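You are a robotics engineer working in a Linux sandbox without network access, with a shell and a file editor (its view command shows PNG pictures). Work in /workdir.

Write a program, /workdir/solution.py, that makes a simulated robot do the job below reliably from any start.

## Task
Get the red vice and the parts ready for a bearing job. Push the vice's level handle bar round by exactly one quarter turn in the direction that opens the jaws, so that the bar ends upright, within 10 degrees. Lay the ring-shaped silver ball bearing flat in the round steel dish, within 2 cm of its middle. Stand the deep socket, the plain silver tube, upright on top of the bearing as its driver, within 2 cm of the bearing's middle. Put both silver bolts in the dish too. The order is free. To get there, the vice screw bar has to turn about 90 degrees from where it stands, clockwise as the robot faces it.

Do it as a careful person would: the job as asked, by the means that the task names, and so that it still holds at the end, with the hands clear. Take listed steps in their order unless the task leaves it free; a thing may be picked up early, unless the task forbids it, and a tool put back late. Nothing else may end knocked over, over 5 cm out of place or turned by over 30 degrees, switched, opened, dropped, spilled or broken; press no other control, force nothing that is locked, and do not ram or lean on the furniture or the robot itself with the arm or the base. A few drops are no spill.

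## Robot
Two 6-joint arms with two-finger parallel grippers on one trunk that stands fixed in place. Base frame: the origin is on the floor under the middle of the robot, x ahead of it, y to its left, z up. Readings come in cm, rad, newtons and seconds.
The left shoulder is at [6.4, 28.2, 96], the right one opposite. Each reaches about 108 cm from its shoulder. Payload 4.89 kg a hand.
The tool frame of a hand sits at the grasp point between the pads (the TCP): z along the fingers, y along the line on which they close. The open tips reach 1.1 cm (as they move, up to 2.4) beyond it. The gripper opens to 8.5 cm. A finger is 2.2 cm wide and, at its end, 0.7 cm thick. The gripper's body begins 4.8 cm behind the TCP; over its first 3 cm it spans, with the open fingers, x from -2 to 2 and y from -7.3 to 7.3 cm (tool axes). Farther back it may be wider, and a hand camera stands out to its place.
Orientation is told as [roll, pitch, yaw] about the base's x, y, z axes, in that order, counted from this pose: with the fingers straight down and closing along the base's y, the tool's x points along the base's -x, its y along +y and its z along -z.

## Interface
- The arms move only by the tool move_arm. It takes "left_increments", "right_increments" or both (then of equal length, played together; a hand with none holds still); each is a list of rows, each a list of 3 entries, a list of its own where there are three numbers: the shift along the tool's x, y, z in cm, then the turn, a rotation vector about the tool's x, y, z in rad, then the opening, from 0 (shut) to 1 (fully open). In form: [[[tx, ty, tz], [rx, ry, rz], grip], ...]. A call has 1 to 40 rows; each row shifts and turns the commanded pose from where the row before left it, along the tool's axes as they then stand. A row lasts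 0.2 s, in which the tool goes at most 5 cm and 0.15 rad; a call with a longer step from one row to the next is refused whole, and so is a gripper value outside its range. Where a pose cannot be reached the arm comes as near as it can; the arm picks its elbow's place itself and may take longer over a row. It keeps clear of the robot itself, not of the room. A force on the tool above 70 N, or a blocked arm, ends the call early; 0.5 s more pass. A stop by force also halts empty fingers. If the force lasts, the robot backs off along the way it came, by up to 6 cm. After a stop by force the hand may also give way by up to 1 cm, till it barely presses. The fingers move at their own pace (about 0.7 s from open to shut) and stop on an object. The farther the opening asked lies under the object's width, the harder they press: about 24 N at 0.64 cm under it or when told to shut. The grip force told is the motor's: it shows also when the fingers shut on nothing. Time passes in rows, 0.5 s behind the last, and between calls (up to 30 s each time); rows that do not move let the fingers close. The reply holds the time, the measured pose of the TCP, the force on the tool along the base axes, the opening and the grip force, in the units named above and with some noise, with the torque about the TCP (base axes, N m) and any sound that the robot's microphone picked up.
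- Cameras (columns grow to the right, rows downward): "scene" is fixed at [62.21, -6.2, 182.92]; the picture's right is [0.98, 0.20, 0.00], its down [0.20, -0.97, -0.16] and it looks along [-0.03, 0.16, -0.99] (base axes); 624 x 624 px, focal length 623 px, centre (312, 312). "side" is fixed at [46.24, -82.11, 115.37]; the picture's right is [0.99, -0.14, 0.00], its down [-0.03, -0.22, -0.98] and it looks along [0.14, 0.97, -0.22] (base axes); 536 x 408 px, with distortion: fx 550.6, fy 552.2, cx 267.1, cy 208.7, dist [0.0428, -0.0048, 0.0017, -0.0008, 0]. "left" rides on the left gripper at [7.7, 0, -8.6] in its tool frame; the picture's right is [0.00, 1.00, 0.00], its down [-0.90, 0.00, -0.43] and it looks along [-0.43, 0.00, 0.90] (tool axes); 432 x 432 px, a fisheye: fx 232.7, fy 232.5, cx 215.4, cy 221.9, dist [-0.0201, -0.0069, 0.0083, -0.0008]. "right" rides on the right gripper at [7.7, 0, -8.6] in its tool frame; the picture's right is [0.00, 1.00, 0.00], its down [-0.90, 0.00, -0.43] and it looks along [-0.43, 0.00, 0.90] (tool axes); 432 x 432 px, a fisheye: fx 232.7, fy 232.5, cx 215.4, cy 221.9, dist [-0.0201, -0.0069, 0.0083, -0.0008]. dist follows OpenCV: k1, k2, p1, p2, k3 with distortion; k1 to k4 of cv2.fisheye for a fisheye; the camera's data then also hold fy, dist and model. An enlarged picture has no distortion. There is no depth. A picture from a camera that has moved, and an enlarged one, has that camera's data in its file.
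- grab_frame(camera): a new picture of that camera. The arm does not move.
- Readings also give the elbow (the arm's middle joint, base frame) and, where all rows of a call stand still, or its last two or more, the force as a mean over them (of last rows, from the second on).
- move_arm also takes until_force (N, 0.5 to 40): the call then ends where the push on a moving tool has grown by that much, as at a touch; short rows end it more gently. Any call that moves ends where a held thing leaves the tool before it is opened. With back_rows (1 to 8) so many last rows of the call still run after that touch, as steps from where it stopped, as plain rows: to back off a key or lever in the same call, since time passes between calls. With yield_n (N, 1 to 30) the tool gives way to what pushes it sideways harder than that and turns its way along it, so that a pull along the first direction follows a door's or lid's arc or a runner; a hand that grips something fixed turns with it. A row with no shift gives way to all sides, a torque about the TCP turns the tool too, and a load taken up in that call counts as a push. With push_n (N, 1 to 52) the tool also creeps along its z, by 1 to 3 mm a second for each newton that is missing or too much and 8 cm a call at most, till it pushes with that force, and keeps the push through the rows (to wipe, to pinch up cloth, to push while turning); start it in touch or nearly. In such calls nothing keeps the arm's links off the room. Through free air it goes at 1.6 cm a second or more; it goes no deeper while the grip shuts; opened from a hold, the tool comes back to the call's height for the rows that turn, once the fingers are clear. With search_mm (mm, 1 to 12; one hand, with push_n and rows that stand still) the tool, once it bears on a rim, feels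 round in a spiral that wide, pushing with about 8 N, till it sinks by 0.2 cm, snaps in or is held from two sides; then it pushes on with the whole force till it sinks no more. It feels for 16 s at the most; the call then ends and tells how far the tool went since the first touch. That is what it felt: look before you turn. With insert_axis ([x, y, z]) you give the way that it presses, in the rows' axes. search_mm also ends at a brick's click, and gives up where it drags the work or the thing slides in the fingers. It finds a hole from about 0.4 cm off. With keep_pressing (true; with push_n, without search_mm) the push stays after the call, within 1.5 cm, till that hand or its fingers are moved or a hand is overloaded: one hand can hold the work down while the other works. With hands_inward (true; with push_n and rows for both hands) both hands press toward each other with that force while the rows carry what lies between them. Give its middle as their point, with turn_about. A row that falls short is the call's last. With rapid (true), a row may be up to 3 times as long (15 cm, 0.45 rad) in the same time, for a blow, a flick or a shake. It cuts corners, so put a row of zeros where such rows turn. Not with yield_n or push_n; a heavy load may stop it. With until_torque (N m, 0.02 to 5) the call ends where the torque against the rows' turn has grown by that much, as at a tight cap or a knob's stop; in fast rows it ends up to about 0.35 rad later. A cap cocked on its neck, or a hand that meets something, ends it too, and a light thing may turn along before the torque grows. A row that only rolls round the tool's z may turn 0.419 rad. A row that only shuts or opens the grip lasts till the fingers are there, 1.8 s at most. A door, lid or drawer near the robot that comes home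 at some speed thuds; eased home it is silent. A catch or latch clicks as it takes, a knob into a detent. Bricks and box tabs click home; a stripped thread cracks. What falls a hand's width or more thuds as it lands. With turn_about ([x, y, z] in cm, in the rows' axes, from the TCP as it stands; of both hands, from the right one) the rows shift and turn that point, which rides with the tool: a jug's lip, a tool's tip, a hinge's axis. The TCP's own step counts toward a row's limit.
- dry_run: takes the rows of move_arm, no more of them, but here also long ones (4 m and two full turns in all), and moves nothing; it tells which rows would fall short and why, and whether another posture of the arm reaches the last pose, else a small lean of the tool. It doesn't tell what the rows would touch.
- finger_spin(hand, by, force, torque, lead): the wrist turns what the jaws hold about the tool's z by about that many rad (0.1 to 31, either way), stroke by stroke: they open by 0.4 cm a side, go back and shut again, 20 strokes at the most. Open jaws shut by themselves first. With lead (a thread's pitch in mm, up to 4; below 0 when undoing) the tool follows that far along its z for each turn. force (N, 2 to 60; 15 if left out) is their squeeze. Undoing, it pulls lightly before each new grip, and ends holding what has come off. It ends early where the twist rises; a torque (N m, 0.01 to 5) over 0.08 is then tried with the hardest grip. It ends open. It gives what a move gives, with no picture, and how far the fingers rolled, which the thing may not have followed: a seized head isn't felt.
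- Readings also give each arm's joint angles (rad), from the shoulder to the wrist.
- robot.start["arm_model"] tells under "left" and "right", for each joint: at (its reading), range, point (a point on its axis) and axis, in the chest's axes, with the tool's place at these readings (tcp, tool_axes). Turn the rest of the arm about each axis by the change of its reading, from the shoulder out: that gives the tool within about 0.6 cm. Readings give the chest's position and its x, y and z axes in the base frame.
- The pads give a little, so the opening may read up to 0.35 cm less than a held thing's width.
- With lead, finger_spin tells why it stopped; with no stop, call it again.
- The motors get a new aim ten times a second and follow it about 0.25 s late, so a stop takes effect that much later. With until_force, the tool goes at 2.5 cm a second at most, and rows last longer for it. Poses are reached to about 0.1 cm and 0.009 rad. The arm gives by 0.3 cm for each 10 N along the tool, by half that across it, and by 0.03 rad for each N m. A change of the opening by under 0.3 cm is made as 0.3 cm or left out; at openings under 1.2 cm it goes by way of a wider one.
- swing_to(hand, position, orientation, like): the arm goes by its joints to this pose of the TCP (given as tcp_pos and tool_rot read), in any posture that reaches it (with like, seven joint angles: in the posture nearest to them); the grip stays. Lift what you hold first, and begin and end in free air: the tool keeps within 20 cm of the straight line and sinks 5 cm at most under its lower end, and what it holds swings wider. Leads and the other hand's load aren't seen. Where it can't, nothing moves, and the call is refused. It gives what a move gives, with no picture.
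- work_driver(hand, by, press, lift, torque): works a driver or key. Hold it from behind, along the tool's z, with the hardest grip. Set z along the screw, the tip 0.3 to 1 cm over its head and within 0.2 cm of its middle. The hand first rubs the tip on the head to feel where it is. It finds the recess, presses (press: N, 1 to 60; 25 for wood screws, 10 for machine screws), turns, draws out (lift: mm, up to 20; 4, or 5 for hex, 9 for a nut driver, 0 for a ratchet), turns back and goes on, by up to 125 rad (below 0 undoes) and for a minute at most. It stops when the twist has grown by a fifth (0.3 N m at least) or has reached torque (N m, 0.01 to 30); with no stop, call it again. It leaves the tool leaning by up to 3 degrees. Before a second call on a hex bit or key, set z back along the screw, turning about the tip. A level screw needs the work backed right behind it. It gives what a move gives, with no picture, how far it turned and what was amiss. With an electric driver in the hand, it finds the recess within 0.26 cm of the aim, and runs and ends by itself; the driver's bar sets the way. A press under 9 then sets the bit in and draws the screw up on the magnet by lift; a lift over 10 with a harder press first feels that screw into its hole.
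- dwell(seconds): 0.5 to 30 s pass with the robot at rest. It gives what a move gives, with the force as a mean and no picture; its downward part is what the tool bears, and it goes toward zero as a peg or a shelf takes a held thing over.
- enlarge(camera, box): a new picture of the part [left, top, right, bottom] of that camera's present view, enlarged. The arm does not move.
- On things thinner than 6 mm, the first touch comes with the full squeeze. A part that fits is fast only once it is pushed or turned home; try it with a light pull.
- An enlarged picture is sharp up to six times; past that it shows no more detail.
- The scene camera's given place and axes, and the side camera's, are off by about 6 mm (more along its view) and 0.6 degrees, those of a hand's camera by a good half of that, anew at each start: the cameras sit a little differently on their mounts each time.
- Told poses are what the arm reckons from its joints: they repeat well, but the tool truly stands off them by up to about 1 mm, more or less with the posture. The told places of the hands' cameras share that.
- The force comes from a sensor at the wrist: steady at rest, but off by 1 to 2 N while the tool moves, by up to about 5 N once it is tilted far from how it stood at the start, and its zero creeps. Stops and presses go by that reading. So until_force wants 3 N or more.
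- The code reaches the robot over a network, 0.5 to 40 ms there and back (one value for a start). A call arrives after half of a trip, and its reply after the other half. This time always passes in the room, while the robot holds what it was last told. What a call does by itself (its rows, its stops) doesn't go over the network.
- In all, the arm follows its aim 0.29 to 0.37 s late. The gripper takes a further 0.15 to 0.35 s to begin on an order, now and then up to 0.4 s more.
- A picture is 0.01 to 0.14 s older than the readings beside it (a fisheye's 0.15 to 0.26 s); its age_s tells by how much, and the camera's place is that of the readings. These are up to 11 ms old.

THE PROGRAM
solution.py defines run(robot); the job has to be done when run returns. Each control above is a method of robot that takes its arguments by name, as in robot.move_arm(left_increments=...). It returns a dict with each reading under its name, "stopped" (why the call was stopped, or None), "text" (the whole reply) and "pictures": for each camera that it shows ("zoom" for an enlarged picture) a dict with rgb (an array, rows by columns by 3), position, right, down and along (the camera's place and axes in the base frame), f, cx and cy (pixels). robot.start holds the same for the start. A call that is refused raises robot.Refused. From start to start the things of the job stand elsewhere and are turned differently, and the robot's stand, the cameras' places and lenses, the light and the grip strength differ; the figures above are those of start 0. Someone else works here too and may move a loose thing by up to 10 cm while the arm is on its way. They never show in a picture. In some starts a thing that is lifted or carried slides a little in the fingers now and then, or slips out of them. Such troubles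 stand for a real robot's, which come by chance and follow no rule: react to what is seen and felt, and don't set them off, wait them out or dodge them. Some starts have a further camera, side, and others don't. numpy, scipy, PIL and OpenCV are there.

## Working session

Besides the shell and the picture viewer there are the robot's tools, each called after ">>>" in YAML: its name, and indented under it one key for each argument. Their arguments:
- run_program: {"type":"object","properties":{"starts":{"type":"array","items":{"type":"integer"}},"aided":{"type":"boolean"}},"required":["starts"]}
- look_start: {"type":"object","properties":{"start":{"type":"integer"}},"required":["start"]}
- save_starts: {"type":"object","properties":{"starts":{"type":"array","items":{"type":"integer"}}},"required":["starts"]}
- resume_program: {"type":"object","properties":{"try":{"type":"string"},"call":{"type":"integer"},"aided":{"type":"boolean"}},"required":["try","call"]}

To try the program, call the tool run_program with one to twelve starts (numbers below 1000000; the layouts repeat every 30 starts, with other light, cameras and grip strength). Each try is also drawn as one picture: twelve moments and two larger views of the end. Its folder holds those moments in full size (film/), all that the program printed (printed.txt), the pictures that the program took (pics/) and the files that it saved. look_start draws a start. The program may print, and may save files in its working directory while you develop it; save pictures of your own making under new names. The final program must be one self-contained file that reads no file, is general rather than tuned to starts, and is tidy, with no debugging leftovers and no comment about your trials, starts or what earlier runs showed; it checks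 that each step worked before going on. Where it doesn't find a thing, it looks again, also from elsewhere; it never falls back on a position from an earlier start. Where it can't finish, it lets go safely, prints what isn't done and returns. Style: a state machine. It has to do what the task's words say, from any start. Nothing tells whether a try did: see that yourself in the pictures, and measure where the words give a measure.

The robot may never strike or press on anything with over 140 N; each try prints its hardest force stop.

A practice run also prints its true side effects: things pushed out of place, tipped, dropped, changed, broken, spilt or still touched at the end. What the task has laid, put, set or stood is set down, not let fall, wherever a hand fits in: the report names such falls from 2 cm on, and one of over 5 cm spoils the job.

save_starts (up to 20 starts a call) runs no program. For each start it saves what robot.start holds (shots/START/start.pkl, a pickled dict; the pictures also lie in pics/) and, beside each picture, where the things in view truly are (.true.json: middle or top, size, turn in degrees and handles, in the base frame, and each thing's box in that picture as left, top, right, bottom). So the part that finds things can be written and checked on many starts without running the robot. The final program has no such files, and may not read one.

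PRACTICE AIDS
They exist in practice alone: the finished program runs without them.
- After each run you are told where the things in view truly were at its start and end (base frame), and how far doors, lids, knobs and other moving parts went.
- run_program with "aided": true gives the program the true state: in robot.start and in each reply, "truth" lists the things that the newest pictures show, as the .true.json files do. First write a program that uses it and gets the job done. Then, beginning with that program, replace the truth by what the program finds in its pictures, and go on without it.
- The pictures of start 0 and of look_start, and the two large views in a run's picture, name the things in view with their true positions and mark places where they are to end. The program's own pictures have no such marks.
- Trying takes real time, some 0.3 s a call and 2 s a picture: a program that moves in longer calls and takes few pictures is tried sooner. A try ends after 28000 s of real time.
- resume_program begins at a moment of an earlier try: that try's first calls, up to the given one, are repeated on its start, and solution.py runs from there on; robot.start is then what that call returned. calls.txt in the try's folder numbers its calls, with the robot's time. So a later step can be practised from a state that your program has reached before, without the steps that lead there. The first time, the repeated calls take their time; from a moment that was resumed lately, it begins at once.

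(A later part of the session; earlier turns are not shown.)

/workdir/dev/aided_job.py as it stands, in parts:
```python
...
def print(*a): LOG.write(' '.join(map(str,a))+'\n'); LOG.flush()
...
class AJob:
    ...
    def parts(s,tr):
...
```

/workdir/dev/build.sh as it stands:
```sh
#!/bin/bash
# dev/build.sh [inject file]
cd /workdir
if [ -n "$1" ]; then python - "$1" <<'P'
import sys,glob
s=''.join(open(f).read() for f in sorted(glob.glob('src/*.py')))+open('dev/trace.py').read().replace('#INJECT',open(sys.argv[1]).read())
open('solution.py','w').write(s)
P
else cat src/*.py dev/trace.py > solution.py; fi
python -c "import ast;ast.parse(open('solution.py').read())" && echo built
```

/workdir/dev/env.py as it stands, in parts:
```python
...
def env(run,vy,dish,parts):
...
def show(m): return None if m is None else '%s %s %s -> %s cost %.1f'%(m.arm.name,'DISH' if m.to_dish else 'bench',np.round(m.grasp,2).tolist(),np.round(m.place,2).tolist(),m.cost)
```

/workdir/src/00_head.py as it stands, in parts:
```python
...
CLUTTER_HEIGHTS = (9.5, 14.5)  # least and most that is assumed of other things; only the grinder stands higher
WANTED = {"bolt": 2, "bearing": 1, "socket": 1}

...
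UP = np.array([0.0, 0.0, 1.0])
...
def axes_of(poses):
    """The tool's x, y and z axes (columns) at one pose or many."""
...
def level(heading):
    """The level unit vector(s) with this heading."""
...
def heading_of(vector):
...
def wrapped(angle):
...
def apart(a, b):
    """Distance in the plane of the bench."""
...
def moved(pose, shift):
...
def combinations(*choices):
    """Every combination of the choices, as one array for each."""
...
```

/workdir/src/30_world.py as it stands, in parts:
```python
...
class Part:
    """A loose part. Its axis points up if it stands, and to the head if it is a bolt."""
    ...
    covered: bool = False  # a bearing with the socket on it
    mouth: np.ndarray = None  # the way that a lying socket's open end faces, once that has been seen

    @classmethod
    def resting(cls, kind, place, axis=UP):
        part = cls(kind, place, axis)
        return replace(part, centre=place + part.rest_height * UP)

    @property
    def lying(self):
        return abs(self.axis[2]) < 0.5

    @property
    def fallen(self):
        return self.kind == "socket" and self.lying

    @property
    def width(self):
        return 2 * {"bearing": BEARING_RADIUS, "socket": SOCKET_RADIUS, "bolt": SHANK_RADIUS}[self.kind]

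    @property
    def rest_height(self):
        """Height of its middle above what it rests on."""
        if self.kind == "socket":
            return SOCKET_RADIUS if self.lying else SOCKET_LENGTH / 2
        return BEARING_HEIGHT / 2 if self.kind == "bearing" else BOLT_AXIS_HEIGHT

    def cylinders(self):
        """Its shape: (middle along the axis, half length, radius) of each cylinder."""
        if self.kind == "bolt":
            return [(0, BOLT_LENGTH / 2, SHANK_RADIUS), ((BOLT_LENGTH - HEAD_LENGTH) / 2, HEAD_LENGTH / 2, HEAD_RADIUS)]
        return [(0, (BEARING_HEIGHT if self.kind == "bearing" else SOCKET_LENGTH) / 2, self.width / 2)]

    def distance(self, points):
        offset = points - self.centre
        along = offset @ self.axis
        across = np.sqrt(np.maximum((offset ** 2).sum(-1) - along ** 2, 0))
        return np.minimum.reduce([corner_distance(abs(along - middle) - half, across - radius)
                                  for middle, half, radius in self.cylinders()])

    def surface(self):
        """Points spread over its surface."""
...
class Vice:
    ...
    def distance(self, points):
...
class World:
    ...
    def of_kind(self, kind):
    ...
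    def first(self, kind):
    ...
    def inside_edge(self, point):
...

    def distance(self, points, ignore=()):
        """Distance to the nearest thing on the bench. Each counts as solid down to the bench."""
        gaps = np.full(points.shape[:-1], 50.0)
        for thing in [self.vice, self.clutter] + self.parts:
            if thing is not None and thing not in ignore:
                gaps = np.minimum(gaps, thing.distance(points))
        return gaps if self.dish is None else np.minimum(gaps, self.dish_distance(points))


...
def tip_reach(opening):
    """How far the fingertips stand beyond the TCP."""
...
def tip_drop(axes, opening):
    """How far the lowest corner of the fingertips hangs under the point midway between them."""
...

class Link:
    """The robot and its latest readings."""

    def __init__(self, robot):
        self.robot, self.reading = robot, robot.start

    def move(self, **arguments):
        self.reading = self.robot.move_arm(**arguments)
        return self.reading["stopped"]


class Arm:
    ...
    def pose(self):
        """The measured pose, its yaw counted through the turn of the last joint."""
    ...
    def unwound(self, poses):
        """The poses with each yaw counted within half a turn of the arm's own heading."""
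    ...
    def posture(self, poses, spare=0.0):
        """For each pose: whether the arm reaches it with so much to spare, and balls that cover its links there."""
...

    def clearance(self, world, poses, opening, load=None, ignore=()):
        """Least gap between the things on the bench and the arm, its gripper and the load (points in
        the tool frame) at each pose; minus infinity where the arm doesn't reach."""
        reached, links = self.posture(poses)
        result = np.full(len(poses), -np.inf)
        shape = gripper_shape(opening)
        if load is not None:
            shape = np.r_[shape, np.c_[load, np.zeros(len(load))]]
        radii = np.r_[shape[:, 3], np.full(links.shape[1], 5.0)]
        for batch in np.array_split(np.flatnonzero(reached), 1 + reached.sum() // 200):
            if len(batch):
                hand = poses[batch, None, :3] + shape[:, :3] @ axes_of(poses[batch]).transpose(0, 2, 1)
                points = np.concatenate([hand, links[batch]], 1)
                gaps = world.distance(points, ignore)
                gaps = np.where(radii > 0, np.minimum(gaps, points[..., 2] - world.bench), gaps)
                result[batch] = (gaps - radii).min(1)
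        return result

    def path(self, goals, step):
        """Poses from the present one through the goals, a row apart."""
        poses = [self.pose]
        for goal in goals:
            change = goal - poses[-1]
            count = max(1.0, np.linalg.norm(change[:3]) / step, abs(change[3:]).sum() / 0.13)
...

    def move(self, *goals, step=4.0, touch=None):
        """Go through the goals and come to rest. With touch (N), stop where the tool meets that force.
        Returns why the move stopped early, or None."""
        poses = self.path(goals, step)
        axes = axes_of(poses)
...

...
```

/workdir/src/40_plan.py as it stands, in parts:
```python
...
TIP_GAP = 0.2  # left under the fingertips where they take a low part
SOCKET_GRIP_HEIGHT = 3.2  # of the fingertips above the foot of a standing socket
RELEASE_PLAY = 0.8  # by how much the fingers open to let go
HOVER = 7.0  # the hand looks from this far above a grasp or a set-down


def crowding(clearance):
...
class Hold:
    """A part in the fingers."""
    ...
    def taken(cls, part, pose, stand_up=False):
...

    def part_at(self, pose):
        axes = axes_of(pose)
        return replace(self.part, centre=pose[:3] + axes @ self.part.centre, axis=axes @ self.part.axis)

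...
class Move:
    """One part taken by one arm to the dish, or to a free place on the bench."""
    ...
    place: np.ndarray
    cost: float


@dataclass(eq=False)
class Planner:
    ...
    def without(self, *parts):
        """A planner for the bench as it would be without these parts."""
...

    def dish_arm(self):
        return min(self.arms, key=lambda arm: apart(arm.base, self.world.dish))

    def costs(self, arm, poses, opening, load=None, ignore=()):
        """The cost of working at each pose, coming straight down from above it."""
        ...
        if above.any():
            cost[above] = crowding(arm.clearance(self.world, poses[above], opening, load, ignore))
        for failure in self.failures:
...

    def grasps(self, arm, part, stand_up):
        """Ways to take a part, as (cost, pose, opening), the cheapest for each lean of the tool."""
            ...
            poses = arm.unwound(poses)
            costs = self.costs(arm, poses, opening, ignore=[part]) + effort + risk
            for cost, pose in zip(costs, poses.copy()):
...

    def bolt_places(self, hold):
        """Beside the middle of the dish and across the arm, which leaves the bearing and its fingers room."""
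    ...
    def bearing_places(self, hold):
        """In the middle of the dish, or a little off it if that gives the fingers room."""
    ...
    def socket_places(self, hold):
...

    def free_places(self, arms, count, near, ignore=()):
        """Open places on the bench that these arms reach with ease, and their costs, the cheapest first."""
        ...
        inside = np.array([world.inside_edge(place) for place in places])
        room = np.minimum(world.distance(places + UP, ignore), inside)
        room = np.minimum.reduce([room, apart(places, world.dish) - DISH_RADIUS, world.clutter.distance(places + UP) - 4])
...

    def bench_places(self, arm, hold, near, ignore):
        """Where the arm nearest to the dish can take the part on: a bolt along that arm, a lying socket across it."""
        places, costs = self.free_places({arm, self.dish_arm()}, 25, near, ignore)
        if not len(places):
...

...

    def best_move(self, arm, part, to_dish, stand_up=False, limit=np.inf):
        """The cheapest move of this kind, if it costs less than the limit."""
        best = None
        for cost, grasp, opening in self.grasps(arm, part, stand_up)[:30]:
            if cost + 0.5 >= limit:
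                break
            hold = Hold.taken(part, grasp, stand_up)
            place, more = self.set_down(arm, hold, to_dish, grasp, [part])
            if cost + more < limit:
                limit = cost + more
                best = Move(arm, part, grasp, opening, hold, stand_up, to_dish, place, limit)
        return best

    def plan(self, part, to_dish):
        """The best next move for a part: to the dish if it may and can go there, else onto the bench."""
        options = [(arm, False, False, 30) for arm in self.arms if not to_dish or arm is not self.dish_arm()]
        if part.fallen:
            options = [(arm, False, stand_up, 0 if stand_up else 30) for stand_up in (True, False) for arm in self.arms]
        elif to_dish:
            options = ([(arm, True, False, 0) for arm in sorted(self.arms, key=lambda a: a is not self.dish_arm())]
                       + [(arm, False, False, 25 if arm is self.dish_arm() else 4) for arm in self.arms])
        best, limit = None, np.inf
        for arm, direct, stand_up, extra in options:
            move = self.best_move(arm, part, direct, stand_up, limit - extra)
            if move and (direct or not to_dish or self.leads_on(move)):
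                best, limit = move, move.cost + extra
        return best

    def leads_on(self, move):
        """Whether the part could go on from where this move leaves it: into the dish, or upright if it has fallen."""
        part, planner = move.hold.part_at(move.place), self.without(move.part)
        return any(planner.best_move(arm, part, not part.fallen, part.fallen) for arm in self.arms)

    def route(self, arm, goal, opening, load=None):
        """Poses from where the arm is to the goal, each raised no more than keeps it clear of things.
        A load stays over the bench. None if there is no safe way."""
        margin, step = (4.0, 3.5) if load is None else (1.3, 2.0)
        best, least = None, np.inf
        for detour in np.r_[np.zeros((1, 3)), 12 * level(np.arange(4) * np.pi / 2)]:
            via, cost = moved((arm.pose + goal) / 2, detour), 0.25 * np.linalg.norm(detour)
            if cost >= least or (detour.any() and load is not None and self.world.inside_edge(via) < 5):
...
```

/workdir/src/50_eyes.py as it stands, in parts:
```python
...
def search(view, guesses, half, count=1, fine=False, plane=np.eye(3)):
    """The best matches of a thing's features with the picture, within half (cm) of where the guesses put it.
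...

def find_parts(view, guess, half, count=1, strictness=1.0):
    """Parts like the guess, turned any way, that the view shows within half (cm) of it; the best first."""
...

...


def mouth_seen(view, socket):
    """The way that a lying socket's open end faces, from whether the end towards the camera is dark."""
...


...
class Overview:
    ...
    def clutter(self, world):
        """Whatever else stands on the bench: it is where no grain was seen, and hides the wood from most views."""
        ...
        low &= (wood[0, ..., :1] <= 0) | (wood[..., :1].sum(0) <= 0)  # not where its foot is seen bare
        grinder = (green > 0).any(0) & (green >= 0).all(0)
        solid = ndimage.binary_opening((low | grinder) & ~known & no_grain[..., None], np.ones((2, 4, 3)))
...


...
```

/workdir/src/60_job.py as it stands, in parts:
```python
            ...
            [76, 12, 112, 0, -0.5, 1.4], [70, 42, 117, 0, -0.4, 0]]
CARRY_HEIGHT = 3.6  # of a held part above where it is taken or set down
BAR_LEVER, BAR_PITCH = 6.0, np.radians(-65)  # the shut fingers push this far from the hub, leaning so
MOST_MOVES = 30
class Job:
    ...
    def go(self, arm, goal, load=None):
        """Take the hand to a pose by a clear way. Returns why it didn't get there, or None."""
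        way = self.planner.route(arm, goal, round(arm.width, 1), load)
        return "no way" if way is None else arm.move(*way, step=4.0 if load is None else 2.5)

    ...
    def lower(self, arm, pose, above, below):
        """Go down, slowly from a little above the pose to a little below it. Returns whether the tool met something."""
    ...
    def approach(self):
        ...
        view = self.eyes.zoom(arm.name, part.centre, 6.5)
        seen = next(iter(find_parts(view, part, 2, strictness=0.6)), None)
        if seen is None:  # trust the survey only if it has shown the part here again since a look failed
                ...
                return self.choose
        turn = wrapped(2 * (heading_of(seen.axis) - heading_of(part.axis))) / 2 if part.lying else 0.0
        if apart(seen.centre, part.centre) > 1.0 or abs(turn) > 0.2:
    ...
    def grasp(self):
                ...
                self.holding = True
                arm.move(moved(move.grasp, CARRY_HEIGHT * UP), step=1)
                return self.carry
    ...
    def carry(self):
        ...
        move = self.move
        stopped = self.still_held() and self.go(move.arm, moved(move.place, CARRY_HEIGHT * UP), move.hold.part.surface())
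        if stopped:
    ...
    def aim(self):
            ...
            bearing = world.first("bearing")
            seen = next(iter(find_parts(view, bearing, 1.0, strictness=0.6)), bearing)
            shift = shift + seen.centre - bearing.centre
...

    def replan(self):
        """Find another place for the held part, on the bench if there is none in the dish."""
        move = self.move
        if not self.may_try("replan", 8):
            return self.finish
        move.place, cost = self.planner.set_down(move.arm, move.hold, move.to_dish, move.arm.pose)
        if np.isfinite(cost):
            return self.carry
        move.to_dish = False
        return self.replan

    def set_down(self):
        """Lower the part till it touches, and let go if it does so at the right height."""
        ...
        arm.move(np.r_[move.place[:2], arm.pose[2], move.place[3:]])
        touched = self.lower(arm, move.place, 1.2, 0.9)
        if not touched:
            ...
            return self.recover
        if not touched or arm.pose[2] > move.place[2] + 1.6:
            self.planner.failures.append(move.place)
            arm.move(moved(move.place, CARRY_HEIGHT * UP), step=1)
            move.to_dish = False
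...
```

```bash
cd /workdir; cat > dev/ed.py <<'E'
def sub(f,a,b):
    import glob
    f=glob.glob('src/%s_*.py'%f)[0]
    s=open(f).read(); assert s.count(a)==1,(f,a,s.count(a)); open(f,'w').write(s.replace(a,b))
def between(f,a,b,new):
    import glob
    f=glob.glob('src/%s_*.py'%f)[0]
    s=open(f).read(); i=s.index(a); j=s.index(b,i) if b else len(s); open(f,'w').write(s[:i]+new+s[j:])
E
python - <<'P'
import sys; sys.path.insert(0,'dev')
from ed import *
sub('00','''WANTED =''','''GRINDER_HEIGHT = 22.5
WANTED =''')
sub('50','''grinder = (green > 0).any(0)''','''grinder = (height < GRINDER_HEIGHT) & (green > 0).any(0)''')
between('50','def find_parts(','def mouth_seen','''def find_parts(view, guess, half, count=1, expected=False):
    """Parts like the guess that the view shows within half (cm) of it, the best first. They may be turned any way,
    unless the part is expected there as guessed: then a fainter match will do."""
    def turned(part, angles):
        return [replace(part, axis=level(heading_of(part.axis) + angle)) for angle in np.radians(angles)] if part.lying else [part]

    if view is None:
        return []
    least = (0.28 if guess.kind == "bolt" else 0.38 if guess.covered or guess.lying else 0.5) * (0.6 if expected else 1)
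    angles = range(-20, 21, 10) if expected else range(0, 360 if guess.kind == "bolt" else 180, 10)
    rough = search(view, turned(guess, angles), half, count)
    found = [search(view, turned(part, [-6, -3, 0, 3, 6]), 0.6, fine=True)[0] for part in rough if part.score > least / 2]
    return sorted((part for part in found if part.score > least), key=lambda part: -part.score)


''')
sub('60','find_parts(view, part, 2, strictness=0.6)','find_parts(view, part, 2, expected=True)')
sub('60','find_parts(view, bearing, 1.0, strictness=0.6)','find_parts(view, bearing, 1.0, expected=True)')
sub('60','''turn = wrapped(2 * (heading_of(seen.axis) - heading_of(part.axis))) / 2 if part.lying else 0.0''','''turn = wrapped(heading_of(seen.axis) - heading_of(part.axis)) if part.lying else 0.0''')
between('30','    def path(self','    def move(self, *goals','')
sub('30','poses = self.path(goals, step)','poses = path([self.pose, *goals], step)')
sub('30','''class Link:''','''def path(stations, step):
    """Poses through the stations, a row apart."""
    poses = [stations[0]]
    for station in stations[1:]:
        change = station - poses[-1]
        count = max(1.0, np.linalg.norm(change[:3]) / step, abs(change[3:]).sum() / 0.13)
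        poses += list(np.linspace(poses[-1], station, int(np.ceil(count)) + 1)[1:])
    return np.array(poses)


class Link:''')
sub('40','SOCKET_GRIP_HEIGHT = 3.2','SOCKET_GRIP_HEIGHT = 2.2')
sub('40','''HOVER = 7.0  # the hand looks from this far above a grasp or a set-down
''','''HOVER = 7.0  # the hand looks from this far above a grasp or a set-down
CARRY_HEIGHT = 3.6  # of a held part above where it is taken or set down
''')
sub('60','''CARRY_HEIGHT = 3.6  # of a held part above where it is taken or set down
''','')
sub('40','''    def part_at(self, pose):
''','''    @property
    def down(self):
        """The way down in the tool frame when the part is to be set down."""
        return -UP @ axes_of([0, 0, 0, self.roll, self.pitch, 0])

    @property
    def slack(self):
        """How far a socket can slide down without leaving the fingers. The flat parts would drop out at once."""
        tips = np.array([0, 0, tip_reach(self.part.width)])
        return ((tips - self.part.surface()) @ self.down).max() if self.part.kind == "socket" else 0.0

    def load(self):
        """Points in the tool frame that cover the part, also if it has slid."""
        return np.concatenate([self.part.surface() + slide * self.down for slide in {0.0, 0.85 * self.slack}])

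    def lifted(self, pose):
        """The pose raised to the height at which the part is carried."""
        return moved(pose, max(CARRY_HEIGHT, self.slack + 0.8) * UP)

    def part_at(self, pose):
''')
sub('40','''    cost: float

''','''    cost: float
    replans: int = 0

''')
between('40','    def best_move(',None,'''    def best_move(self, arm, part, to_dish, stand_up=False, limit=np.inf):
        """The cheapest move of this kind, if it costs less than the limit."""
        best, others = None, self.without(part)
        for cost, grasp, opening in others.grasps(arm, part, stand_up)[:30]:
            if cost + 0.5 >= limit:
                break
            hold = Hold.taken(part, grasp, stand_up)
            place, more = others.set_down(arm, hold, to_dish, grasp)
            if cost + more < limit and others.route(arm, hold.lifted(grasp), hold.lifted(place), part.width, hold.load()):
                limit = cost + more
                best = Move(arm, part, grasp, opening, hold, stand_up, to_dish, place, limit)
        return best

    def cost_after(self, move):
        """The cost of going on from where a move leaves its part: into the dish, or upright if it has fallen."""
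        part, least = move.hold.part_at(move.place), np.inf
        for arm in self.nearest_first():
            onward = self.without(move.part).best_move(arm, part, not part.fallen, part.fallen, least)
            least = onward.cost if onward else least
        return least

    def plan(self, part, to_dish):
        """The best next move for a part: onto the bench, or to the dish, be it by way of the bench."""
        if part.fallen:
            ways = [(False, True, 0), (False, False, 10)]  # (into the dish, stand it up, extra cost)
        else:
            ways = [(True, False, 0), (False, False, 3)] if to_dish else [(False, False, 0)]
        best, limit = None, np.inf
        for (direct, stand_up, extra), arm in product(ways, self.nearest_first()):
            move = self.best_move(arm, part, direct, stand_up, limit - extra)
            if move:
                cost = move.cost + extra + (self.cost_after(move) if to_dish and not direct else 0)
                best, limit = (move, cost) if cost < limit else (best, limit)
        return best

    def route(self, arm, start, goal, opening, load=None):
        """Poses from the start to the goal, each raised no more than keeps it clear of things.
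        A load stays over the bench. None if there is no safe way."""
        margin, step = (4.0, 3.5) if load is None else (1.3, 2.0)
        middle = (start + goal) / 2
        vias = [moved(middle, 12 * level(heading)) * [1, 1, 1, 0, 0, 1] for heading in np.arange(4) * np.pi / 2]
        best, least = None, np.inf
        for via in [middle] + [via for via in vias if load is None or self.world.inside_edge(via) > 5]:
            cost = 0.25 * apart(via, middle)
            if cost >= least:
                continue
            way = path([start, via, goal], step)
            heights, gaps = way[:, 2].copy(), arm.clearance(self.world, way, opening, load)
            low = np.flatnonzero(gaps < margin)
            for _ in range(45):
                higher = arm.clearance(self.world, way[low] + [0, 0, 0.7, 0, 0, 0], opening, load)
                low, higher = low[np.isfinite(higher)], higher[np.isfinite(higher)]
                way[low, 2], gaps[low] = way[low, 2] + 0.7, higher
                low = low[higher < margin]
                if not len(low):
                    break
            eased = way.copy()
            eased[:, 2] = np.maximum(way[:, 2], ndimage.maximum_filter1d(way[:, 2] * (way[:, 2] > heights), 3))
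            way = np.where(arm.posture(eased)[0][:, None], eased, way)
            worst = gaps[1:-1].min()
            cost += (way[:, 2] - heights).max() + 10 * max(margin - worst, 0)
            if worst > 0.3 and cost < least:
                best, least = [*way, goal], cost
        return best
''')
sub('40','''    def dish_arm(self):
        return min(self.arms, key=lambda arm: apart(arm.base, self.world.dish))
''','''    def nearest_first(self):
        return sorted(self.arms, key=lambda arm: apart(arm.base, self.world.dish))

    def dish_arm(self):
        return self.nearest_first()[0]
''')
# 'ignore' gives way to Planner.without
sub('40','def costs(self, arm, poses, opening, load=None, ignore=()):','def costs(self, arm, poses, opening, load=None):')
sub('40','opening, load, ignore))','opening, load))')
sub('40','self.costs(arm, poses, opening, ignore=[part])','self.costs(arm, poses, opening)')
sub('40','def free_places(self, arms, count, near, ignore=()):','def free_places(self, arms, count, near):')
sub('40','world.distance(places + UP, ignore)','world.distance(places + UP)')
sub('40','def bench_places(self, arm, hold, near, ignore):','def bench_places(self, arm, hold, near):')
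sub('40','25, near, ignore)','25, near)')
between('40','    def set_down(self','    def best_move(','''    def set_down(self, arm, hold, to_dish, near):
        """The cheapest pose in which to set the held part down, and its cost."""
        planner = self
        if not to_dish:
            poses, effort = self.bench_places(arm, hold, near)
        elif hold.part.kind == "socket":
            poses, effort = self.socket_places(hold)
            planner = self.without(*self.world.of_kind("bearing"))
        else:
            poses, effort = self.bolt_places(hold) if hold.part.kind == "bolt" else self.bearing_places(hold)
        if not len(poses):
            return None, np.inf
        poses = arm.unwound(poses)
        costs = planner.costs(arm, poses, hold.part.width + RELEASE_PLAY, hold.part.surface()) + effort
        costs += 0.1 * abs(poses[:, 5] - near[5])
        return poses[np.argmin(costs)], costs.min()

''')
sub('30','def distance(self, points, ignore=()):','def distance(self, points):')
sub('30','if thing is not None and thing not in ignore:','if thing is not None:')
sub('30','opening, load=None, ignore=()):','opening, load=None):')
sub('30','world.distance(points, ignore)','world.distance(points)')
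sub('60','self.planner.route(arm, goal,','self.planner.route(arm, arm.pose, goal,')
sub('60','arm.move(moved(move.grasp, CARRY_HEIGHT * UP), step=1)','arm.move(move.hold.lifted(move.grasp), step=1)')
sub('60','self.go(move.arm, moved(move.place, CARRY_HEIGHT * UP), move.hold.part.surface())','self.go(move.arm, move.hold.lifted(move.place), move.hold.load())')
sub('60','arm.move(moved(move.place, CARRY_HEIGHT * UP), step=1)','arm.move(move.hold.lifted(move.place), step=1)')
sub('60','self.lower(arm, move.place, 1.2, 0.9)','self.lower(arm, move.place, 1.2 + 0.8 * move.hold.slack, 0.9)')
sub('60','arm.pose[2] > move.place[2] + 1.6:','arm.pose[2] > move.place[2] + max(1.6, move.hold.slack):')
between('60','    def replan(self','    def set_down(self','''    def replan(self):
        """Find another place for the held part, on the bench if it doesn't work out in the dish."""
        move = self.move
        move.replans += 1
        move.to_dish = move.to_dish and move.replans <= 2
        if move.replans > 6:
            return self.finish
        move.place, cost = self.planner.set_down(move.arm, move.hold, move.to_dish, move.arm.pose)
        return self.carry if np.isfinite(cost) else self.replan

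''')
P
dev/build.sh
cat > /tmp/a.py <<'E'
import sys; sys.path.insert(0,'dev')
from env import *
def capped(w):
    solid=w.clutter.distances<0; solid[...,23:]=False; w.clutter.distances=ndimage.distance_transform_edt(~solid)-.5
def t(pl,p,d=True):
    t0=time.time(); m=pl.plan(p,d); print(p.kind,show(m),'slack %.1f'%m.hold.slack if m else '','%.1fs'%(time.time()-t0)); return m
w,arms,pl=env('012_start17',12,[89.55,29.24],[('bolt',85.7,29.84,83),('bolt',93.3,28.64,-100),('socket',77.25,-5.66),('bearing',69.4,-15.5)]); capped(w)
m=t(pl,w.parts[-1]); w.parts[-1]=m.hold.part_at(m.place); t(pl,w.parts[-1]) if not m.to_dish else 0
w.parts[-1]=Part.resting('bearing',w.dish+1.4*UP); t(pl,w.parts[2])
w.parts[2]=Part.resting('socket',np.array([78,-5,80.]),level(1.)); t(pl,w.parts[2])
w,arms,pl=env('012_start15',7,[99.82,18.47],[('bolt',103.32,16.72,70),('socket',68.3,-5.4),('bearing',78,-14.5),('bolt',94.88,-6.06,137)]); capped(w)
m=t(pl,w.parts[-1]); pl.failures.append(m.grasp); m=t(pl,w.parts[-1])
E
python /tmp/a.py
```

```text
built
bearing left DISH [69.4, -15.5, 82.46, 0.0, 0.0, -0.79] -> [89.55, 29.24, 83.86, 0.0, 0.0, -0.26] cost 0.3 slack 0.0 0.4s
socket left DISH [77.25, -5.66, 84.6, 0.0, 0.0, -0.52] -> [89.55, 29.24, 87.2, 0.0, 0.0, -0.52] cost 0.0 slack 3.8 0.3s
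socket left bench [78.98, -3.47, 82.83, 0.0, -0.52, -2.14] -> [78.62, -4.79, 84.81, 0.0, 1.05, -2.09] cost 0.4 slack 2.4 0.5s
bolt left DISH [94.03, -5.5, 82.99, 0.07, -0.44, -0.75] -> [97.04, 19.74, 84.38, -0.1, -0.44, 1.08] cost 7.1 slack 0.0 12.9s
bolt left DISH [94.18, -4.91, 83.07, -0.14, -0.52, -0.75] -> [96.88, 19.49, 84.48, -0.1, -0.52, 1.08] cost 8.8 slack 0.0 8.8s
```

>>> run_program:
  starts: [15,17,10,40,45,70]
  aided: true

```text
start 15: the program ran to its end; ended at 614 s after 262 calls; force stops 0; side effects: none; picture: runs/013_start15/film.png
truly, at the start (base frame, cm): vice screw bar middle [55.0, 7.0, 84.6], turned to 0.0 degrees (shut 0.0, open 200.0); ball bearing race middle [78.2, -14.5, 80.6], turned -104.0 degrees; steel parts dish middle [100.0, 18.7, 82.1], turned -92.0 degrees; deep socket middle [68.4, -5.3, 83.0], turned 121.0 degrees; bolt middle [86.2, -7.9, 80.9], turned -151.0 degrees; bolt middle [95.0, -5.9, 80.9], turned -42.0 degrees; bench grinder plug middle [64.8, 24.5, 88.5], turned 90.0 degrees; bench grinder wheels middle [83.0, 45.0, 92.5], turned to 0.0 degrees (shut 0.0, open 180.0); bench grinder cord middle [71.3, 28.9, 81.2]; vice jaw middle [62.5, 7.0, 87.0], slid to 0.0 (shut 0.0, open 8.0)
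truly, at the end (base frame, cm): vice screw bar middle [54.8, 7.0, 84.6], turned to 90.9 degrees (shut 0.0, open 200.0); ball bearing race middle [100.7, 19.2, 82.0], turned -74.0 degrees; steel parts dish middle [100.0, 18.7, 82.1], turned -92.0 degrees; deep socket middle [100.9, 19.1, 85.6], turned 50.0 degrees; bolt middle [103.7, 17.1, 82.3], turned -110.0 degrees; bolt middle [97.2, 18.8, 82.0], turned 80.0 degrees; bench grinder plug middle [64.8, 24.5, 88.5], turned 90.0 degrees; bench grinder wheels middle [83.0, 45.0, 92.5], turned to 0.0 degrees (shut 0.0, open 180.0); bench grinder cord middle [71.3, 28.9, 81.2]
truly, parts that move: vice screw bar turns from 0 (shut) to 200 (open) degrees: 0 at the start, 0 to 90.9 on the way, 90.9 at the end; bench grinder wheels turns from 0 (shut) to 180 (open) degrees: 0 at the start, 0 to 0 on the way, 0 at the end; vice jaw slides from 0 (shut) to 80 (open) mm: 0 at the start, 0 to 1.5 on the way, 1.5 at the end; shop scale tare button slides from 0 (shut) to 2 (open) mm: -0 at the start, -0 to -0 on the way, -0 at the end
The job is done.

start 17: the program ran to its end; ended at 404 s after 179 calls; force stops 0; side effects: none; picture: runs/013_start17/film.png
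truly, at the start (base frame, cm): vice screw bar middle [55.0, 12.0, 84.6], turned to 0.0 degrees (shut 0.0, open 200.0); ball bearing race middle [68.3, -20.6, 80.6], turned -21.0 degrees; steel parts dish middle [89.5, 29.4, 82.1], turned 26.0 degrees; deep socket middle [77.3, -5.5, 83.0], turned 117.0 degrees; bolt middle [83.2, -24.7, 80.9], turned 78.0 degrees; bolt middle [82.2, 4.4, 80.9], turned 12.0 degrees; vice jaw middle [62.5, 12.0, 87.0], slid to 0.0 (shut 0.0, open 8.0); bench grinder plug middle [64.9, 29.5, 88.5], turned 90.0 degrees; bench grinder cord middle [71.3, 33.9, 81.2]
truly, at the end (base frame, cm): vice screw bar middle [54.8, 12.0, 84.6], turned to 90.7 degrees (shut 0.0, open 200.0); ball bearing race middle [89.7, 29.4, 82.0], turned 24.0 degrees; steel parts dish middle [89.5, 29.4, 82.1], turned 26.0 degrees; deep socket middle [89.8, 29.4, 85.6], turned 118.0 degrees; bolt middle [92.8, 28.5, 82.3], turned -99.0 degrees; bolt middle [86.0, 30.1, 82.3], turned 82.0 degrees; bench grinder plug middle [64.9, 29.5, 88.5], turned 90.0 degrees; bench grinder wheels middle [83.0, 50.0, 92.5], turned to 0.0 degrees (shut 0.0, open 180.0); bench grinder cord middle [71.3, 33.9, 81.2]; vice jaw middle [62.3, 12.0, 87.0], slid to 0.15 (shut 0.0, open 8.0)
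truly, parts that move: vice screw bar turns from 0 (shut) to 200 (open) degrees: 0 at the start, 0 to 90.7 on the way, 90.7 at the end; vice jaw slides from 0 (shut) to 80 (open) mm: 0 at the start, 0 to 1.5 on the way, 1.5 at the end; bench grinder wheels turns from 0 (shut) to 180 (open) degrees: 0 at the start, 0 to 0 on the way, 0 at the end; shop scale tare button slides from 0 (shut) to 2 (open) mm: -0 at the start, -0 to -0 on the way, -0 at the end
The job is done.

start 10: the program ran to its end; ended at 356 s after 165 calls; force stops 0; side effects: none; picture: runs/013_start10/film.png
truly, at the start (base frame, cm): vice screw bar middle [55.0, 12.0, 84.6], turned to 0.0 degrees (shut 0.0, open 200.0); ball bearing race middle [90.8, -3.8, 80.6], turned -23.0 degrees; steel parts dish middle [86.9, 15.6, 82.1], turned 161.0 degrees; deep socket middle [76.9, -3.1, 83.0], turned -118.0 degrees; bolt middle [87.3, -19.6, 80.9], turned -9.0 degrees; bolt middle [70.5, -13.0, 80.9], turned 68.0 degrees; vice jaw middle [62.5, 12.0, 87.0], slid to 0.0 (shut 0.0, open 8.0); bench grinder plug middle [64.9, 29.5, 88.5], turned 90.0 degrees; bench grinder cord middle [71.3, 33.9, 81.2]
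truly, at the end (base frame, cm): vice screw bar middle [54.8, 12.0, 84.6], turned to 91.0 degrees (shut 0.0, open 200.0); ball bearing race middle [87.0, 15.5, 82.0], turned 3.0 degrees; steel parts dish middle [86.9, 15.6, 82.1], turned 161.0 degrees; deep socket middle [87.0, 15.5, 85.6], turned -118.0 degrees; bolt middle [83.7, 16.7, 82.3], turned 71.0 degrees; bolt middle [90.5, 14.2, 82.3], turned 72.0 degrees; bench grinder plug middle [64.9, 29.5, 88.5], turned 90.0 degrees; bench grinder cord middle [71.3, 33.9, 81.2]; bench grinder wheels middle [83.0, 50.0, 92.5], turned to 0.0 degrees (shut 0.0, open 180.0); vice jaw middle [62.3, 12.0, 87.0], slid to 0.15 (shut 0.0, open 8.0)
truly, parts that move: vice screw bar turns from 0 (shut) to 200 (open) degrees: 0 at the start, 0 to 91 on the way, 91 at the end; vice jaw slides from 0 (shut) to 80 (open) mm: 0 at the start, 0 to 1.5 on the way, 1.5 at the end; bench grinder wheels turns from 0 (shut) to 180 (open) degrees: 0 at the start, 0 to 0 on the way, 0 at the end; shop scale tare button slides from 0 (shut) to 2 (open) mm: -0 at the start, -0 to -0 on the way, -0 at the end
The job is done.

start 40: the program ran to its end; ended at 339 s after 158 calls; force stops 0; side effects: none; picture: runs/013_start40/film.png
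truly, at the start (base frame, cm): vice screw bar middle [55.0, 12.0, 84.6], turned to 0.0 degrees (shut 0.0, open 200.0); ball bearing race middle [90.8, -3.8, 80.6], turned -23.0 degrees; steel parts dish middle [86.9, 15.6, 82.1], turned 161.0 degrees; deep socket middle [76.9, -3.1, 83.0], turned -118.0 degrees; bolt middle [87.3, -19.6, 80.9], turned -9.0 degrees; bolt middle [70.5, -13.0, 80.9], turned 68.0 degrees; bench grinder plug middle [64.9, 29.5, 88.5], turned 90.0 degrees; vice jaw middle [62.5, 12.0, 87.0], slid to 0.0 (shut 0.0, open 8.0); bench grinder cord middle [71.3, 33.9, 81.2]; bench grinder wheels middle [83.0, 50.0, 92.5], turned to 0.0 degrees (shut 0.0, open 180.0)
truly, at the end (base frame, cm): vice screw bar middle [54.8, 12.0, 84.6], turned to 90.9 degrees (shut 0.0, open 200.0); ball bearing race middle [86.9, 15.7, 82.0], turned -8.0 degrees; steel parts dish middle [86.9, 15.6, 82.1], turned 161.0 degrees; deep socket middle [86.8, 15.7, 85.6], turned -118.0 degrees; bolt middle [90.4, 15.2, 82.3], turned 65.0 degrees; bolt middle [83.4, 16.5, 82.3], turned 72.0 degrees; bench grinder plug middle [64.9, 29.5, 88.5], turned 90.0 degrees; bench grinder cord middle [71.3, 33.9, 81.2]; bench grinder wheels middle [83.0, 50.0, 92.5], turned to 0.0 degrees (shut 0.0, open 180.0); vice jaw middle [62.3, 12.0, 87.0], slid to 0.15 (shut 0.0, open 8.0)
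truly, parts that move: vice screw bar turns from 0 (shut) to 200 (open) degrees: 0 at the start, 0 to 90.9 on the way, 90.9 at the end; vice jaw slides from 0 (shut) to 80 (open) mm: 0 at the start, 0 to 1.5 on the way, 1.5 at the end; bench grinder wheels turns from 0 (shut) to 180 (open) degrees: 0 at the start, 0 to 0 on the way, 0 at the end; shop scale tare button slides from 0 (shut) to 2 (open) mm: -0 at the start, -0 to -0 on the way, -0 at the end
The job is done.

start 45: the program ran to its end; ended at 711 s after 308 calls; force stops 0; side effects: none; picture: runs/013_start45/film.png
truly, at the start (base frame, cm): vice screw bar middle [55.0, 7.0, 84.6], turned to 0.0 degrees (shut 0.0, open 200.0); ball bearing race middle [78.2, -14.5, 80.6], turned -104.0 degrees; steel parts dish middle [100.0, 18.7, 82.1], turned -92.0 degrees; deep socket middle [68.4, -5.3, 83.0], turned 121.0 degrees; bolt middle [86.2, -7.9, 80.9], turned -151.0 degrees; bolt middle [95.0, -5.9, 80.9], turned -42.0 degrees; bench grinder plug middle [64.8, 24.5, 88.5], turned 90.0 degrees; bench grinder wheels middle [83.0, 45.0, 92.5], turned to 0.0 degrees (shut 0.0, open 180.0); bench grinder cord middle [71.3, 28.9, 81.2]; vice jaw middle [62.5, 7.0, 87.0], slid to 0.0 (shut 0.0, open 8.0)
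truly, at the end (base frame, cm): vice screw bar middle [54.8, 7.0, 84.6], turned to 89.7 degrees (shut 0.0, open 200.0); ball bearing race middle [78.2, -14.5, 80.6], turned -104.0 degrees; steel parts dish middle [100.0, 18.7, 82.1], turned -92.0 degrees; deep socket middle [68.4, -5.3, 83.0], turned 121.0 degrees; bolt middle [103.6, 17.1, 82.3], turned -110.0 degrees; bolt middle [97.6, 20.6, 82.3], turned 59.0 degrees; bench grinder plug middle [64.8, 24.5, 88.5], turned 90.0 degrees; bench grinder wheels middle [83.0, 45.0, 92.5], turned to 0.0 degrees (shut 0.0, open 180.0); bench grinder cord middle [71.3, 28.9, 81.2]
truly, parts that move: vice screw bar turns from 0 (shut) to 200 (open) degrees: 0 at the start, 0 to 89.7 on the way, 89.7 at the end; bench grinder wheels turns from 0 (shut) to 180 (open) degrees: 0 at the start, 0 to 0 on the way, 0 at the end; vice jaw slides from 0 (shut) to 80 (open) mm: 0 at the start, 0 to 1.5 on the way, 1.5 at the end; shop scale tare button slides from 0 (shut) to 2 (open) mm: -0 at the start, -0 to -0 on the way, -0 at the end
Not done: the bearing in the middle of the dish; the socket upright on the bearing.

start 70: the program ran to its end; ended at 360 s after 170 calls; force stops 0; side effects: none; picture: runs/013_start70/film.png
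truly, at the start (base frame, cm): vice screw bar middle [55.0, 12.0, 84.6], turned to 0.0 degrees (shut 0.0, open 200.0); ball bearing race middle [90.8, -3.8, 80.6], turned -23.0 degrees; steel parts dish middle [86.9, 15.6, 82.1], turned 161.0 degrees; deep socket middle [76.9, -3.1, 83.0], turned -118.0 degrees; bolt middle [87.3, -19.6, 80.9], turned -9.0 degrees; bolt middle [70.5, -13.0, 80.9], turned 68.0 degrees; bench grinder plug middle [64.9, 29.5, 88.5], turned 90.0 degrees; vice jaw middle [62.5, 12.0, 87.0], slid to 0.0 (shut 0.0, open 8.0); bench grinder cord middle [71.3, 33.9, 81.2]; bench grinder wheels middle [83.0, 50.0, 92.5], turned to 0.0 degrees (shut 0.0, open 180.0)
truly, at the end (base frame, cm): vice screw bar middle [54.8, 12.0, 84.6], turned to 91.3 degrees (shut 0.0, open 200.0); ball bearing race middle [86.9, 15.7, 82.0], turned -8.0 degrees; steel parts dish middle [86.9, 15.6, 82.1], turned 161.0 degrees; deep socket middle [86.9, 15.9, 85.6], turned -118.0 degrees; bolt middle [90.7, 14.1, 82.3], turned 64.0 degrees; bolt middle [83.5, 16.6, 82.3], turned 70.0 degrees; bench grinder plug middle [64.9, 29.5, 88.5], turned 90.0 degrees; bench grinder cord middle [71.3, 33.9, 81.2]; bench grinder wheels middle [83.0, 50.0, 92.5], turned to 0.0 degrees (shut 0.0, open 180.0); vice jaw middle [62.3, 12.0, 87.0], slid to 0.15 (shut 0.0, open 8.0)
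truly, parts that move: vice screw bar turns from 0 (shut) to 200 (open) degrees: 0 at the start, 0 to 91.3 on the way, 91.3 at the end; vice jaw slides from 0 (shut) to 80 (open) mm: 0 at the start, 0 to 1.5 on the way, 1.5 at the end; bench grinder wheels turns from 0 (shut) to 180 (open) degrees: 0 at the start, 0 to 0 on the way, 0 at the end; shop scale tare button slides from 0 (shut) to 2 (open) mm: -0 at the start, -0 to -0 on the way, -0 at the end
The job is done.
```

```bash
cd /workdir; python dev/brief.py '013_*' | cut -c1-700; echo; grep -v '^      pic' runs/013_start45/log.txt | cut -c1-230 | grep -E '^(choose|survey)' | sed -n '4,24p'
```

```text
013_start10 cali(79.93) T1.55 feel(79.99) turn_bar>turn_bar | l bolt DISH 1.2 T0.89 | r bolt DISH 3.7 T0.88 | l bearing DISH 1.0 <slip> | l bearing DISH 0.7 T0.96 | l socket DISH 0.0 T0.87 choose>finish finish>None[355 cpu 62]
    The job is done.
013_start15 cali(79.76) T1.73 feel(79.99) turn_bar>turn_bar | l bolt DISH 2.4 T0.7 | l bolt DISH 7.1 approach>survey | l bolt DISH 8.7 <slip> | l bolt DISH 4.6 approach>survey | l bolt DISH 6.7 <slip> | l bolt DISH 4.5 approach>survey | l bolt DISH 4.9 T1.06 | l bolt bench 5.9 approach>survey | l bolt bench 5.9 T0.91 | l bolt DISH 4.7 T0.84 | l bearing DISH 7.5 T0.99 | l socket DISH 1.5 T0.92 choose>finish finish>None[613 cpu 166]
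    The job is done.
013_start17 cali(80.22) T1.29 feel(80.02) turn_bar>turn_bar | r bolt bench 1.8 T0.93 | l bolt DISH 1.2 T0.8 | l bolt DISH 1.2 approach>survey | l bolt DISH 1.2 T0.93 | l bearing DISH 0.7 T0.88 | l socket DISH 0.2 T0.87 choose>finish finish>None[403 cpu 91]
    The job is done.
013_start40 cali(80.07) T1.37 feel(79.95) turn_bar>turn_bar | l bolt DISH 1.2 T0.84 | r bolt DISH 2.3 approach>survey | l bolt DISH 4.1 T0.96 | l bearing DISH 1.9 T0.95 | l socket DISH 0.2 T1.02 choose>finish finish>None[338 cpu 68]
    The job is done.
013_start45 cali(79.97) T1.44 feel(79.92) turn_bar>turn_bar | l bolt DISH 2.5 T0.71 | l bolt DISH 7.1 T0.95 | l bolt bench 6.4 T1.06 | l bolt DISH 4.7 T0.96 | l bolt bench 7.1 T0.91 | l bolt DISH 4.7 T0.93 | l bolt bench 6.8 T0.97 | l bolt DISH 4.7 T0.89 | l bolt bench 6.6 T0.96 | l bolt DISH 4.7 T0.92 | l bolt bench 6.9 T0.95 | l bolt DISH 4.7 T0.89 choose>finish finish>None[709 cpu 157]
    Not done: the bearing in the middle of the dish; the socket upright on the bearing.
013_start70 cali(80.09) T1.39 feel(79.99) turn_bar>turn_bar | l bolt DISH 1.2 grasp>survey | r bolt DISH 2.3 T0.7 | l bolt DISH 1.5 T0.81 | l bearing DISH 0.9 T0.97 | l socket DISH 0.0 T0.84 choose>finish finish>None[360 cpu 80]
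    The job is done.

survey>choose [187 cpu 47] dish[99.86, 18.82] bolt[103.31, 17.27, 82.17] h70 s0.63 socket[68.27, -5.28, 82.92] h0 s0.80 bearing[78.16, -14.43, 80.52] h0 s0.75 bolt[95.01, -5.88, 80.77] h137 s0.48
choose>approach [187 cpu 63] left bolt[95.01, -5.88, 80.77] h137 s0.48 DISH [94.16, -5.32, 82.93, 0.07, -0.44, -0.75] open 2.7 -> [97.08, 20.08, 84.32, -0.1, -0.44, 1.08] cost 7.1
survey>choose [245 cpu 65] dish[99.86, 18.82] bolt[103.31, 17.27, 82.17] h70 s0.63 bolt[97.61, 21.07, 82.17] h-117 s0.59 socket[68.27, -5.28, 82.92] h0 s0.79 bearing[78.16, -14.43, 80.52] h0 s0.75
choose>approach [245 cpu 68] left bolt[97.61, 21.07, 82.17] h-117 s0.59 bench [97.02, 20.26, 84.3, 0.07, 0.44, -2.04] open 1.9 -> [79.94, 22.5, 82.9, 0.07, 0.44, -0.26] cost 6.4
survey>choose [287 cpu 71] dish[99.86, 18.87] bolt[103.31, 17.22, 82.17] h70 s0.65 socket[68.27, -5.28, 82.92] h0 s0.80 bearing[78.16, -14.43, 80.52] h0 s0.76 bolt[78.85, 22.92, 80.77] h-13 s0.66
choose>approach [287 cpu 79] left bolt[78.85, 22.92, 80.77] h-13 s0.66 DISH [79.37, 22.79, 82.77, 0.0, 0.26, -0.24] open 2.7 -> [97.15, 20.63, 84.16, 0.1, 0.26, -2.06] cost 4.7
survey>choose [335 cpu 81] dish[99.86, 18.82] bolt[103.31, 17.27, 82.17] h70 s0.63 bolt[97.41, 20.87, 82.17] h-117 s0.60 socket[68.27, -5.28, 82.92] h0 s0.79 bearing[78.16, -14.43, 80.52] h0 s0.75
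choose>approach [335 cpu 83] left bolt[97.41, 20.87, 82.17] h-117 s0.60 bench [97.13, 20.68, 84.3, 0.07, 0.44, -2.04] open 1.9 -> [81.26, 20.67, 82.9, 0.07, 0.44, -0.27] cost 7.1
survey>choose [378 cpu 88] dish[99.86, 18.82] bolt[103.31, 17.27, 82.17] h70 s0.63 socket[68.27, -5.28, 82.92] h0 s0.80 bearing[78.16, -14.43, 80.52] h0 s0.75 bolt[80.79, 21.04, 80.77] h-16 s0.64
choose>approach [378 cpu 98] left bolt[80.79, 21.04, 80.77] h-16 s0.64 DISH [81.3, 20.88, 82.77, 0.0, 0.26, -0.3] open 2.7 -> [97.16, 20.58, 84.16, 0.1, 0.26, -2.06] cost 4.7
survey>choose [429 cpu 100] dish[99.86, 18.82] bolt[103.31, 17.27, 82.17] h70 s0.63 bolt[97.46, 20.87, 82.17] h-117 s0.60 socket[68.27, -5.28, 82.92] h0 s0.79 bearing[78.16, -14.43, 80.52] h0 s0.75
choose>approach [429 cpu 103] left bolt[97.46, 20.87, 82.17] h-117 s0.60 bench [97.18, 20.68, 84.3, 0.07, 0.44, -2.04] open 1.9 -> [81.26, 20.67, 82.9, 0.07, 0.44, -0.27] cost 6.8
survey>choose [472 cpu 106] dish[99.86, 18.82] bolt[103.31, 17.27, 82.17] h70 s0.64 socket[68.27, -5.28, 82.92] h0 s0.79 bearing[78.16, -14.43, 80.52] h0 s0.75 bolt[80.82, 21.02, 80.77] h-16 s0.64
choose>approach [472 cpu 115] left bolt[80.82, 21.02, 80.77] h-16 s0.64 DISH [81.33, 20.86, 82.77, 0.0, 0.26, -0.3] open 2.7 -> [97.16, 20.58, 84.16, 0.1, 0.26, -2.06] cost 4.7
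survey>choose [522 cpu 117] dish[99.86, 18.82] bolt[103.31, 17.27, 82.17] h70 s0.64 bolt[97.51, 20.92, 82.17] h-117 s0.60 socket[68.27, -5.28, 82.92] h0 s0.79 bearing[78.16, -14.43, 80.52] h0 s0.75
choose>approach [522 cpu 120] left bolt[97.51, 20.92, 82.17] h-117 s0.60 bench [97.23, 20.73, 84.3, 0.07, 0.44, -2.04] open 1.9 -> [81.26, 20.67, 82.9, 0.07, 0.44, -0.27] cost 6.6
survey>choose [565 cpu 124] dish[99.86, 18.82] bolt[103.31, 17.22, 82.17] h70 s0.64 socket[68.27, -5.28, 82.92] h0 s0.79 bearing[78.16, -14.43, 80.52] h0 s0.74 bolt[80.82, 21.0, 80.77] h-16 s0.64
choose>approach [565 cpu 134] left bolt[80.82, 21.0, 80.77] h-16 s0.64 DISH [81.33, 20.84, 82.77, 0.0, 0.26, -0.3] open 2.7 -> [97.16, 20.58, 84.16, 0.1, 0.26, -2.06] cost 4.7
survey>choose [617 cpu 136] dish[99.86, 18.82] bolt[103.31, 17.27, 82.17] h70 s0.63 bolt[97.41, 20.77, 82.17] h-117 s0.59 socket[68.27, -5.28, 82.92] h0 s0.79 bearing[78.16, -14.43, 80.52] h0 s0.75
choose>approach [617 cpu 139] left bolt[97.41, 20.77, 82.17] h-117 s0.59 bench [97.13, 20.58, 84.3, 0.07, 0.44, -2.04] open 1.9 -> [81.26, 20.67, 82.9, 0.07, 0.44, -0.27] cost 6.9
survey>choose [660 cpu 143] dish[99.86, 18.82] bolt[103.31, 17.27, 82.17] h70 s0.64 socket[68.27, -5.28, 82.92] h0 s0.80 bearing[78.16, -14.43, 80.52] h0 s0.75 bolt[80.84, 20.95, 80.77] h-16 s0.63
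```

```bash
cd /workdir; cat > /tmp/a.py <<'E'
import sys; sys.path.insert(0,'dev')
from env import *
w,arms,pl=env('013_start45',7,[99.86,18.82],[])
arm=arms[0]; dish=w.dish+1.4*UP; lane=heading_of(dish-arm.base)+np.pi/2
np.set_printoptions(linewidth=200,precision=1,suppress=True)
# bearing: best cost by closing axis relative to the lane
b=Part.resting('bearing',dish)
res=[]
for d in range(-90,90,15):
    roll,pitch,fl=combinations([0],np.radians(np.arange(-35,36,5)),[0,np.pi])
    poses=np.c_[np.zeros((len(roll),3)),roll,pitch,lane-np.pi/2+np.radians(d)+fl]; tool=axes_of(poses)[:,:,2]
    poses[:,:3]=b.centre-tool*1.9; poses=arm.unwound(poses); c=pl.costs(arm,poses,4.8)+8*pitch**2; res.append((d,round(c.min(),1),round(np.degrees(pitch[c.argmin()]))))
print(res)
# bolt: best cost by side direction and distance
for ang in range(0,360,30):
    row=[]
    for out in (2.8,3.2,3.6,4.0,4.4):
        best=(np.inf,)
        place=dish+out*level(lane-np.pi/2+np.radians(ang)); bolt=Part.resting('bolt',place,level(lane+np.radians(ang)))
        roll,pitch,fl=combinations(np.radians(np.arange(-24,25,6)),np.radians(np.arange(-35,36,5)),[0,np.pi])
        poses=np.c_[np.zeros((len(roll),3)),roll,pitch,lane+np.radians(ang)+fl]; ax=axes_of(poses); tool=ax[:,:,2]
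        tips=dish[2]+.1+tip_drop(ax,1.8)
        poses[:,:3]=bolt.centre+tool*((tips-bolt.centre[2])/tool[:,2]-tip_reach(1))[:,None]; poses=arm.unwound(poses)
        c=pl.costs(arm,poses,1.8)+8*pitch**2+6*roll**2; i=c.argmin(); row.append('%5.1f(r%3d p%3d)'%(c[i],np.degrees(roll[i]),np.degrees(pitch[i])))
    print('%3d'%ang,*row)
E
python /tmp/a.py
```

```text
[(-90, np.float64(inf), -35), (-75, np.float64(inf), -35), (-60, np.float64(inf), -35), (-45, np.float64(inf), -35), (-30, np.float64(inf), -35), (-15, np.float64(inf), -35), (0, np.float64(inf), -35), (15, np.float64(inf), -35), (30, np.float64(2.9), -30), (45, np.float64(2.0), -25), (60, np.float64(4.0), -35), (75, np.float64(inf), -35)]
  0   2.2(r 24 p 20)   2.2(r 24 p 20)   2.3(r 24 p 20)   inf(r-24 p-35)   inf(r-24 p-35)
 30   inf(r-24 p-35)   inf(r-24 p-35)   inf(r-24 p-35)   inf(r-24 p-35)   inf(r-24 p-35)
 60   inf(r-24 p-35)   inf(r-24 p-35)   inf(r-24 p-35)   inf(r-24 p-35)   inf(r-24 p-35)
 90   2.1(r 24 p-20)   2.1(r 24 p-20)   2.2(r 24 p-20)   2.3(r 24 p-20)   2.7(r 24 p-20)
120   2.0(r 12 p-25)   2.2(r 12 p-25)   2.4(r 18 p-25)   2.4(r 12 p-20)   3.4(r 18 p-25)
150   2.0(r  0 p-20)   3.6(r  0 p-20)   5.8(r  6 p-29)   inf(r-24 p-35)   inf(r-24 p-35)
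180   4.7(r 12 p 10)   inf(r-24 p-35)   inf(r-24 p-35)   inf(r-24 p-35)   inf(r-24 p-35)
210   2.6(r 12 p  0)  11.9(r 12 p  0)   inf(r-24 p-35)   inf(r-24 p-35)   inf(r-24 p-35)
240   4.6(r 12 p-10)   3.7(r  6 p-10)   inf(r-24 p-35)   inf(r-24 p-35)   inf(r-24 p-35)
270   3.3(r  6 p-20)  12.5(r  6 p-20)   inf(r-24 p-35)   inf(r-24 p-35)   inf(r-24 p-35)
300   2.9(r  0 p-25)   3.9(r -6 p-29)   3.3(r -6 p-20)   5.4(r -6 p-20)  10.9(r-12 p-29)
330   2.1(r-12 p-25)   2.3(r-12 p-25)   2.5(r-18 p-25)   2.8(r-18 p-25)   3.4(r-18 p-25)
```

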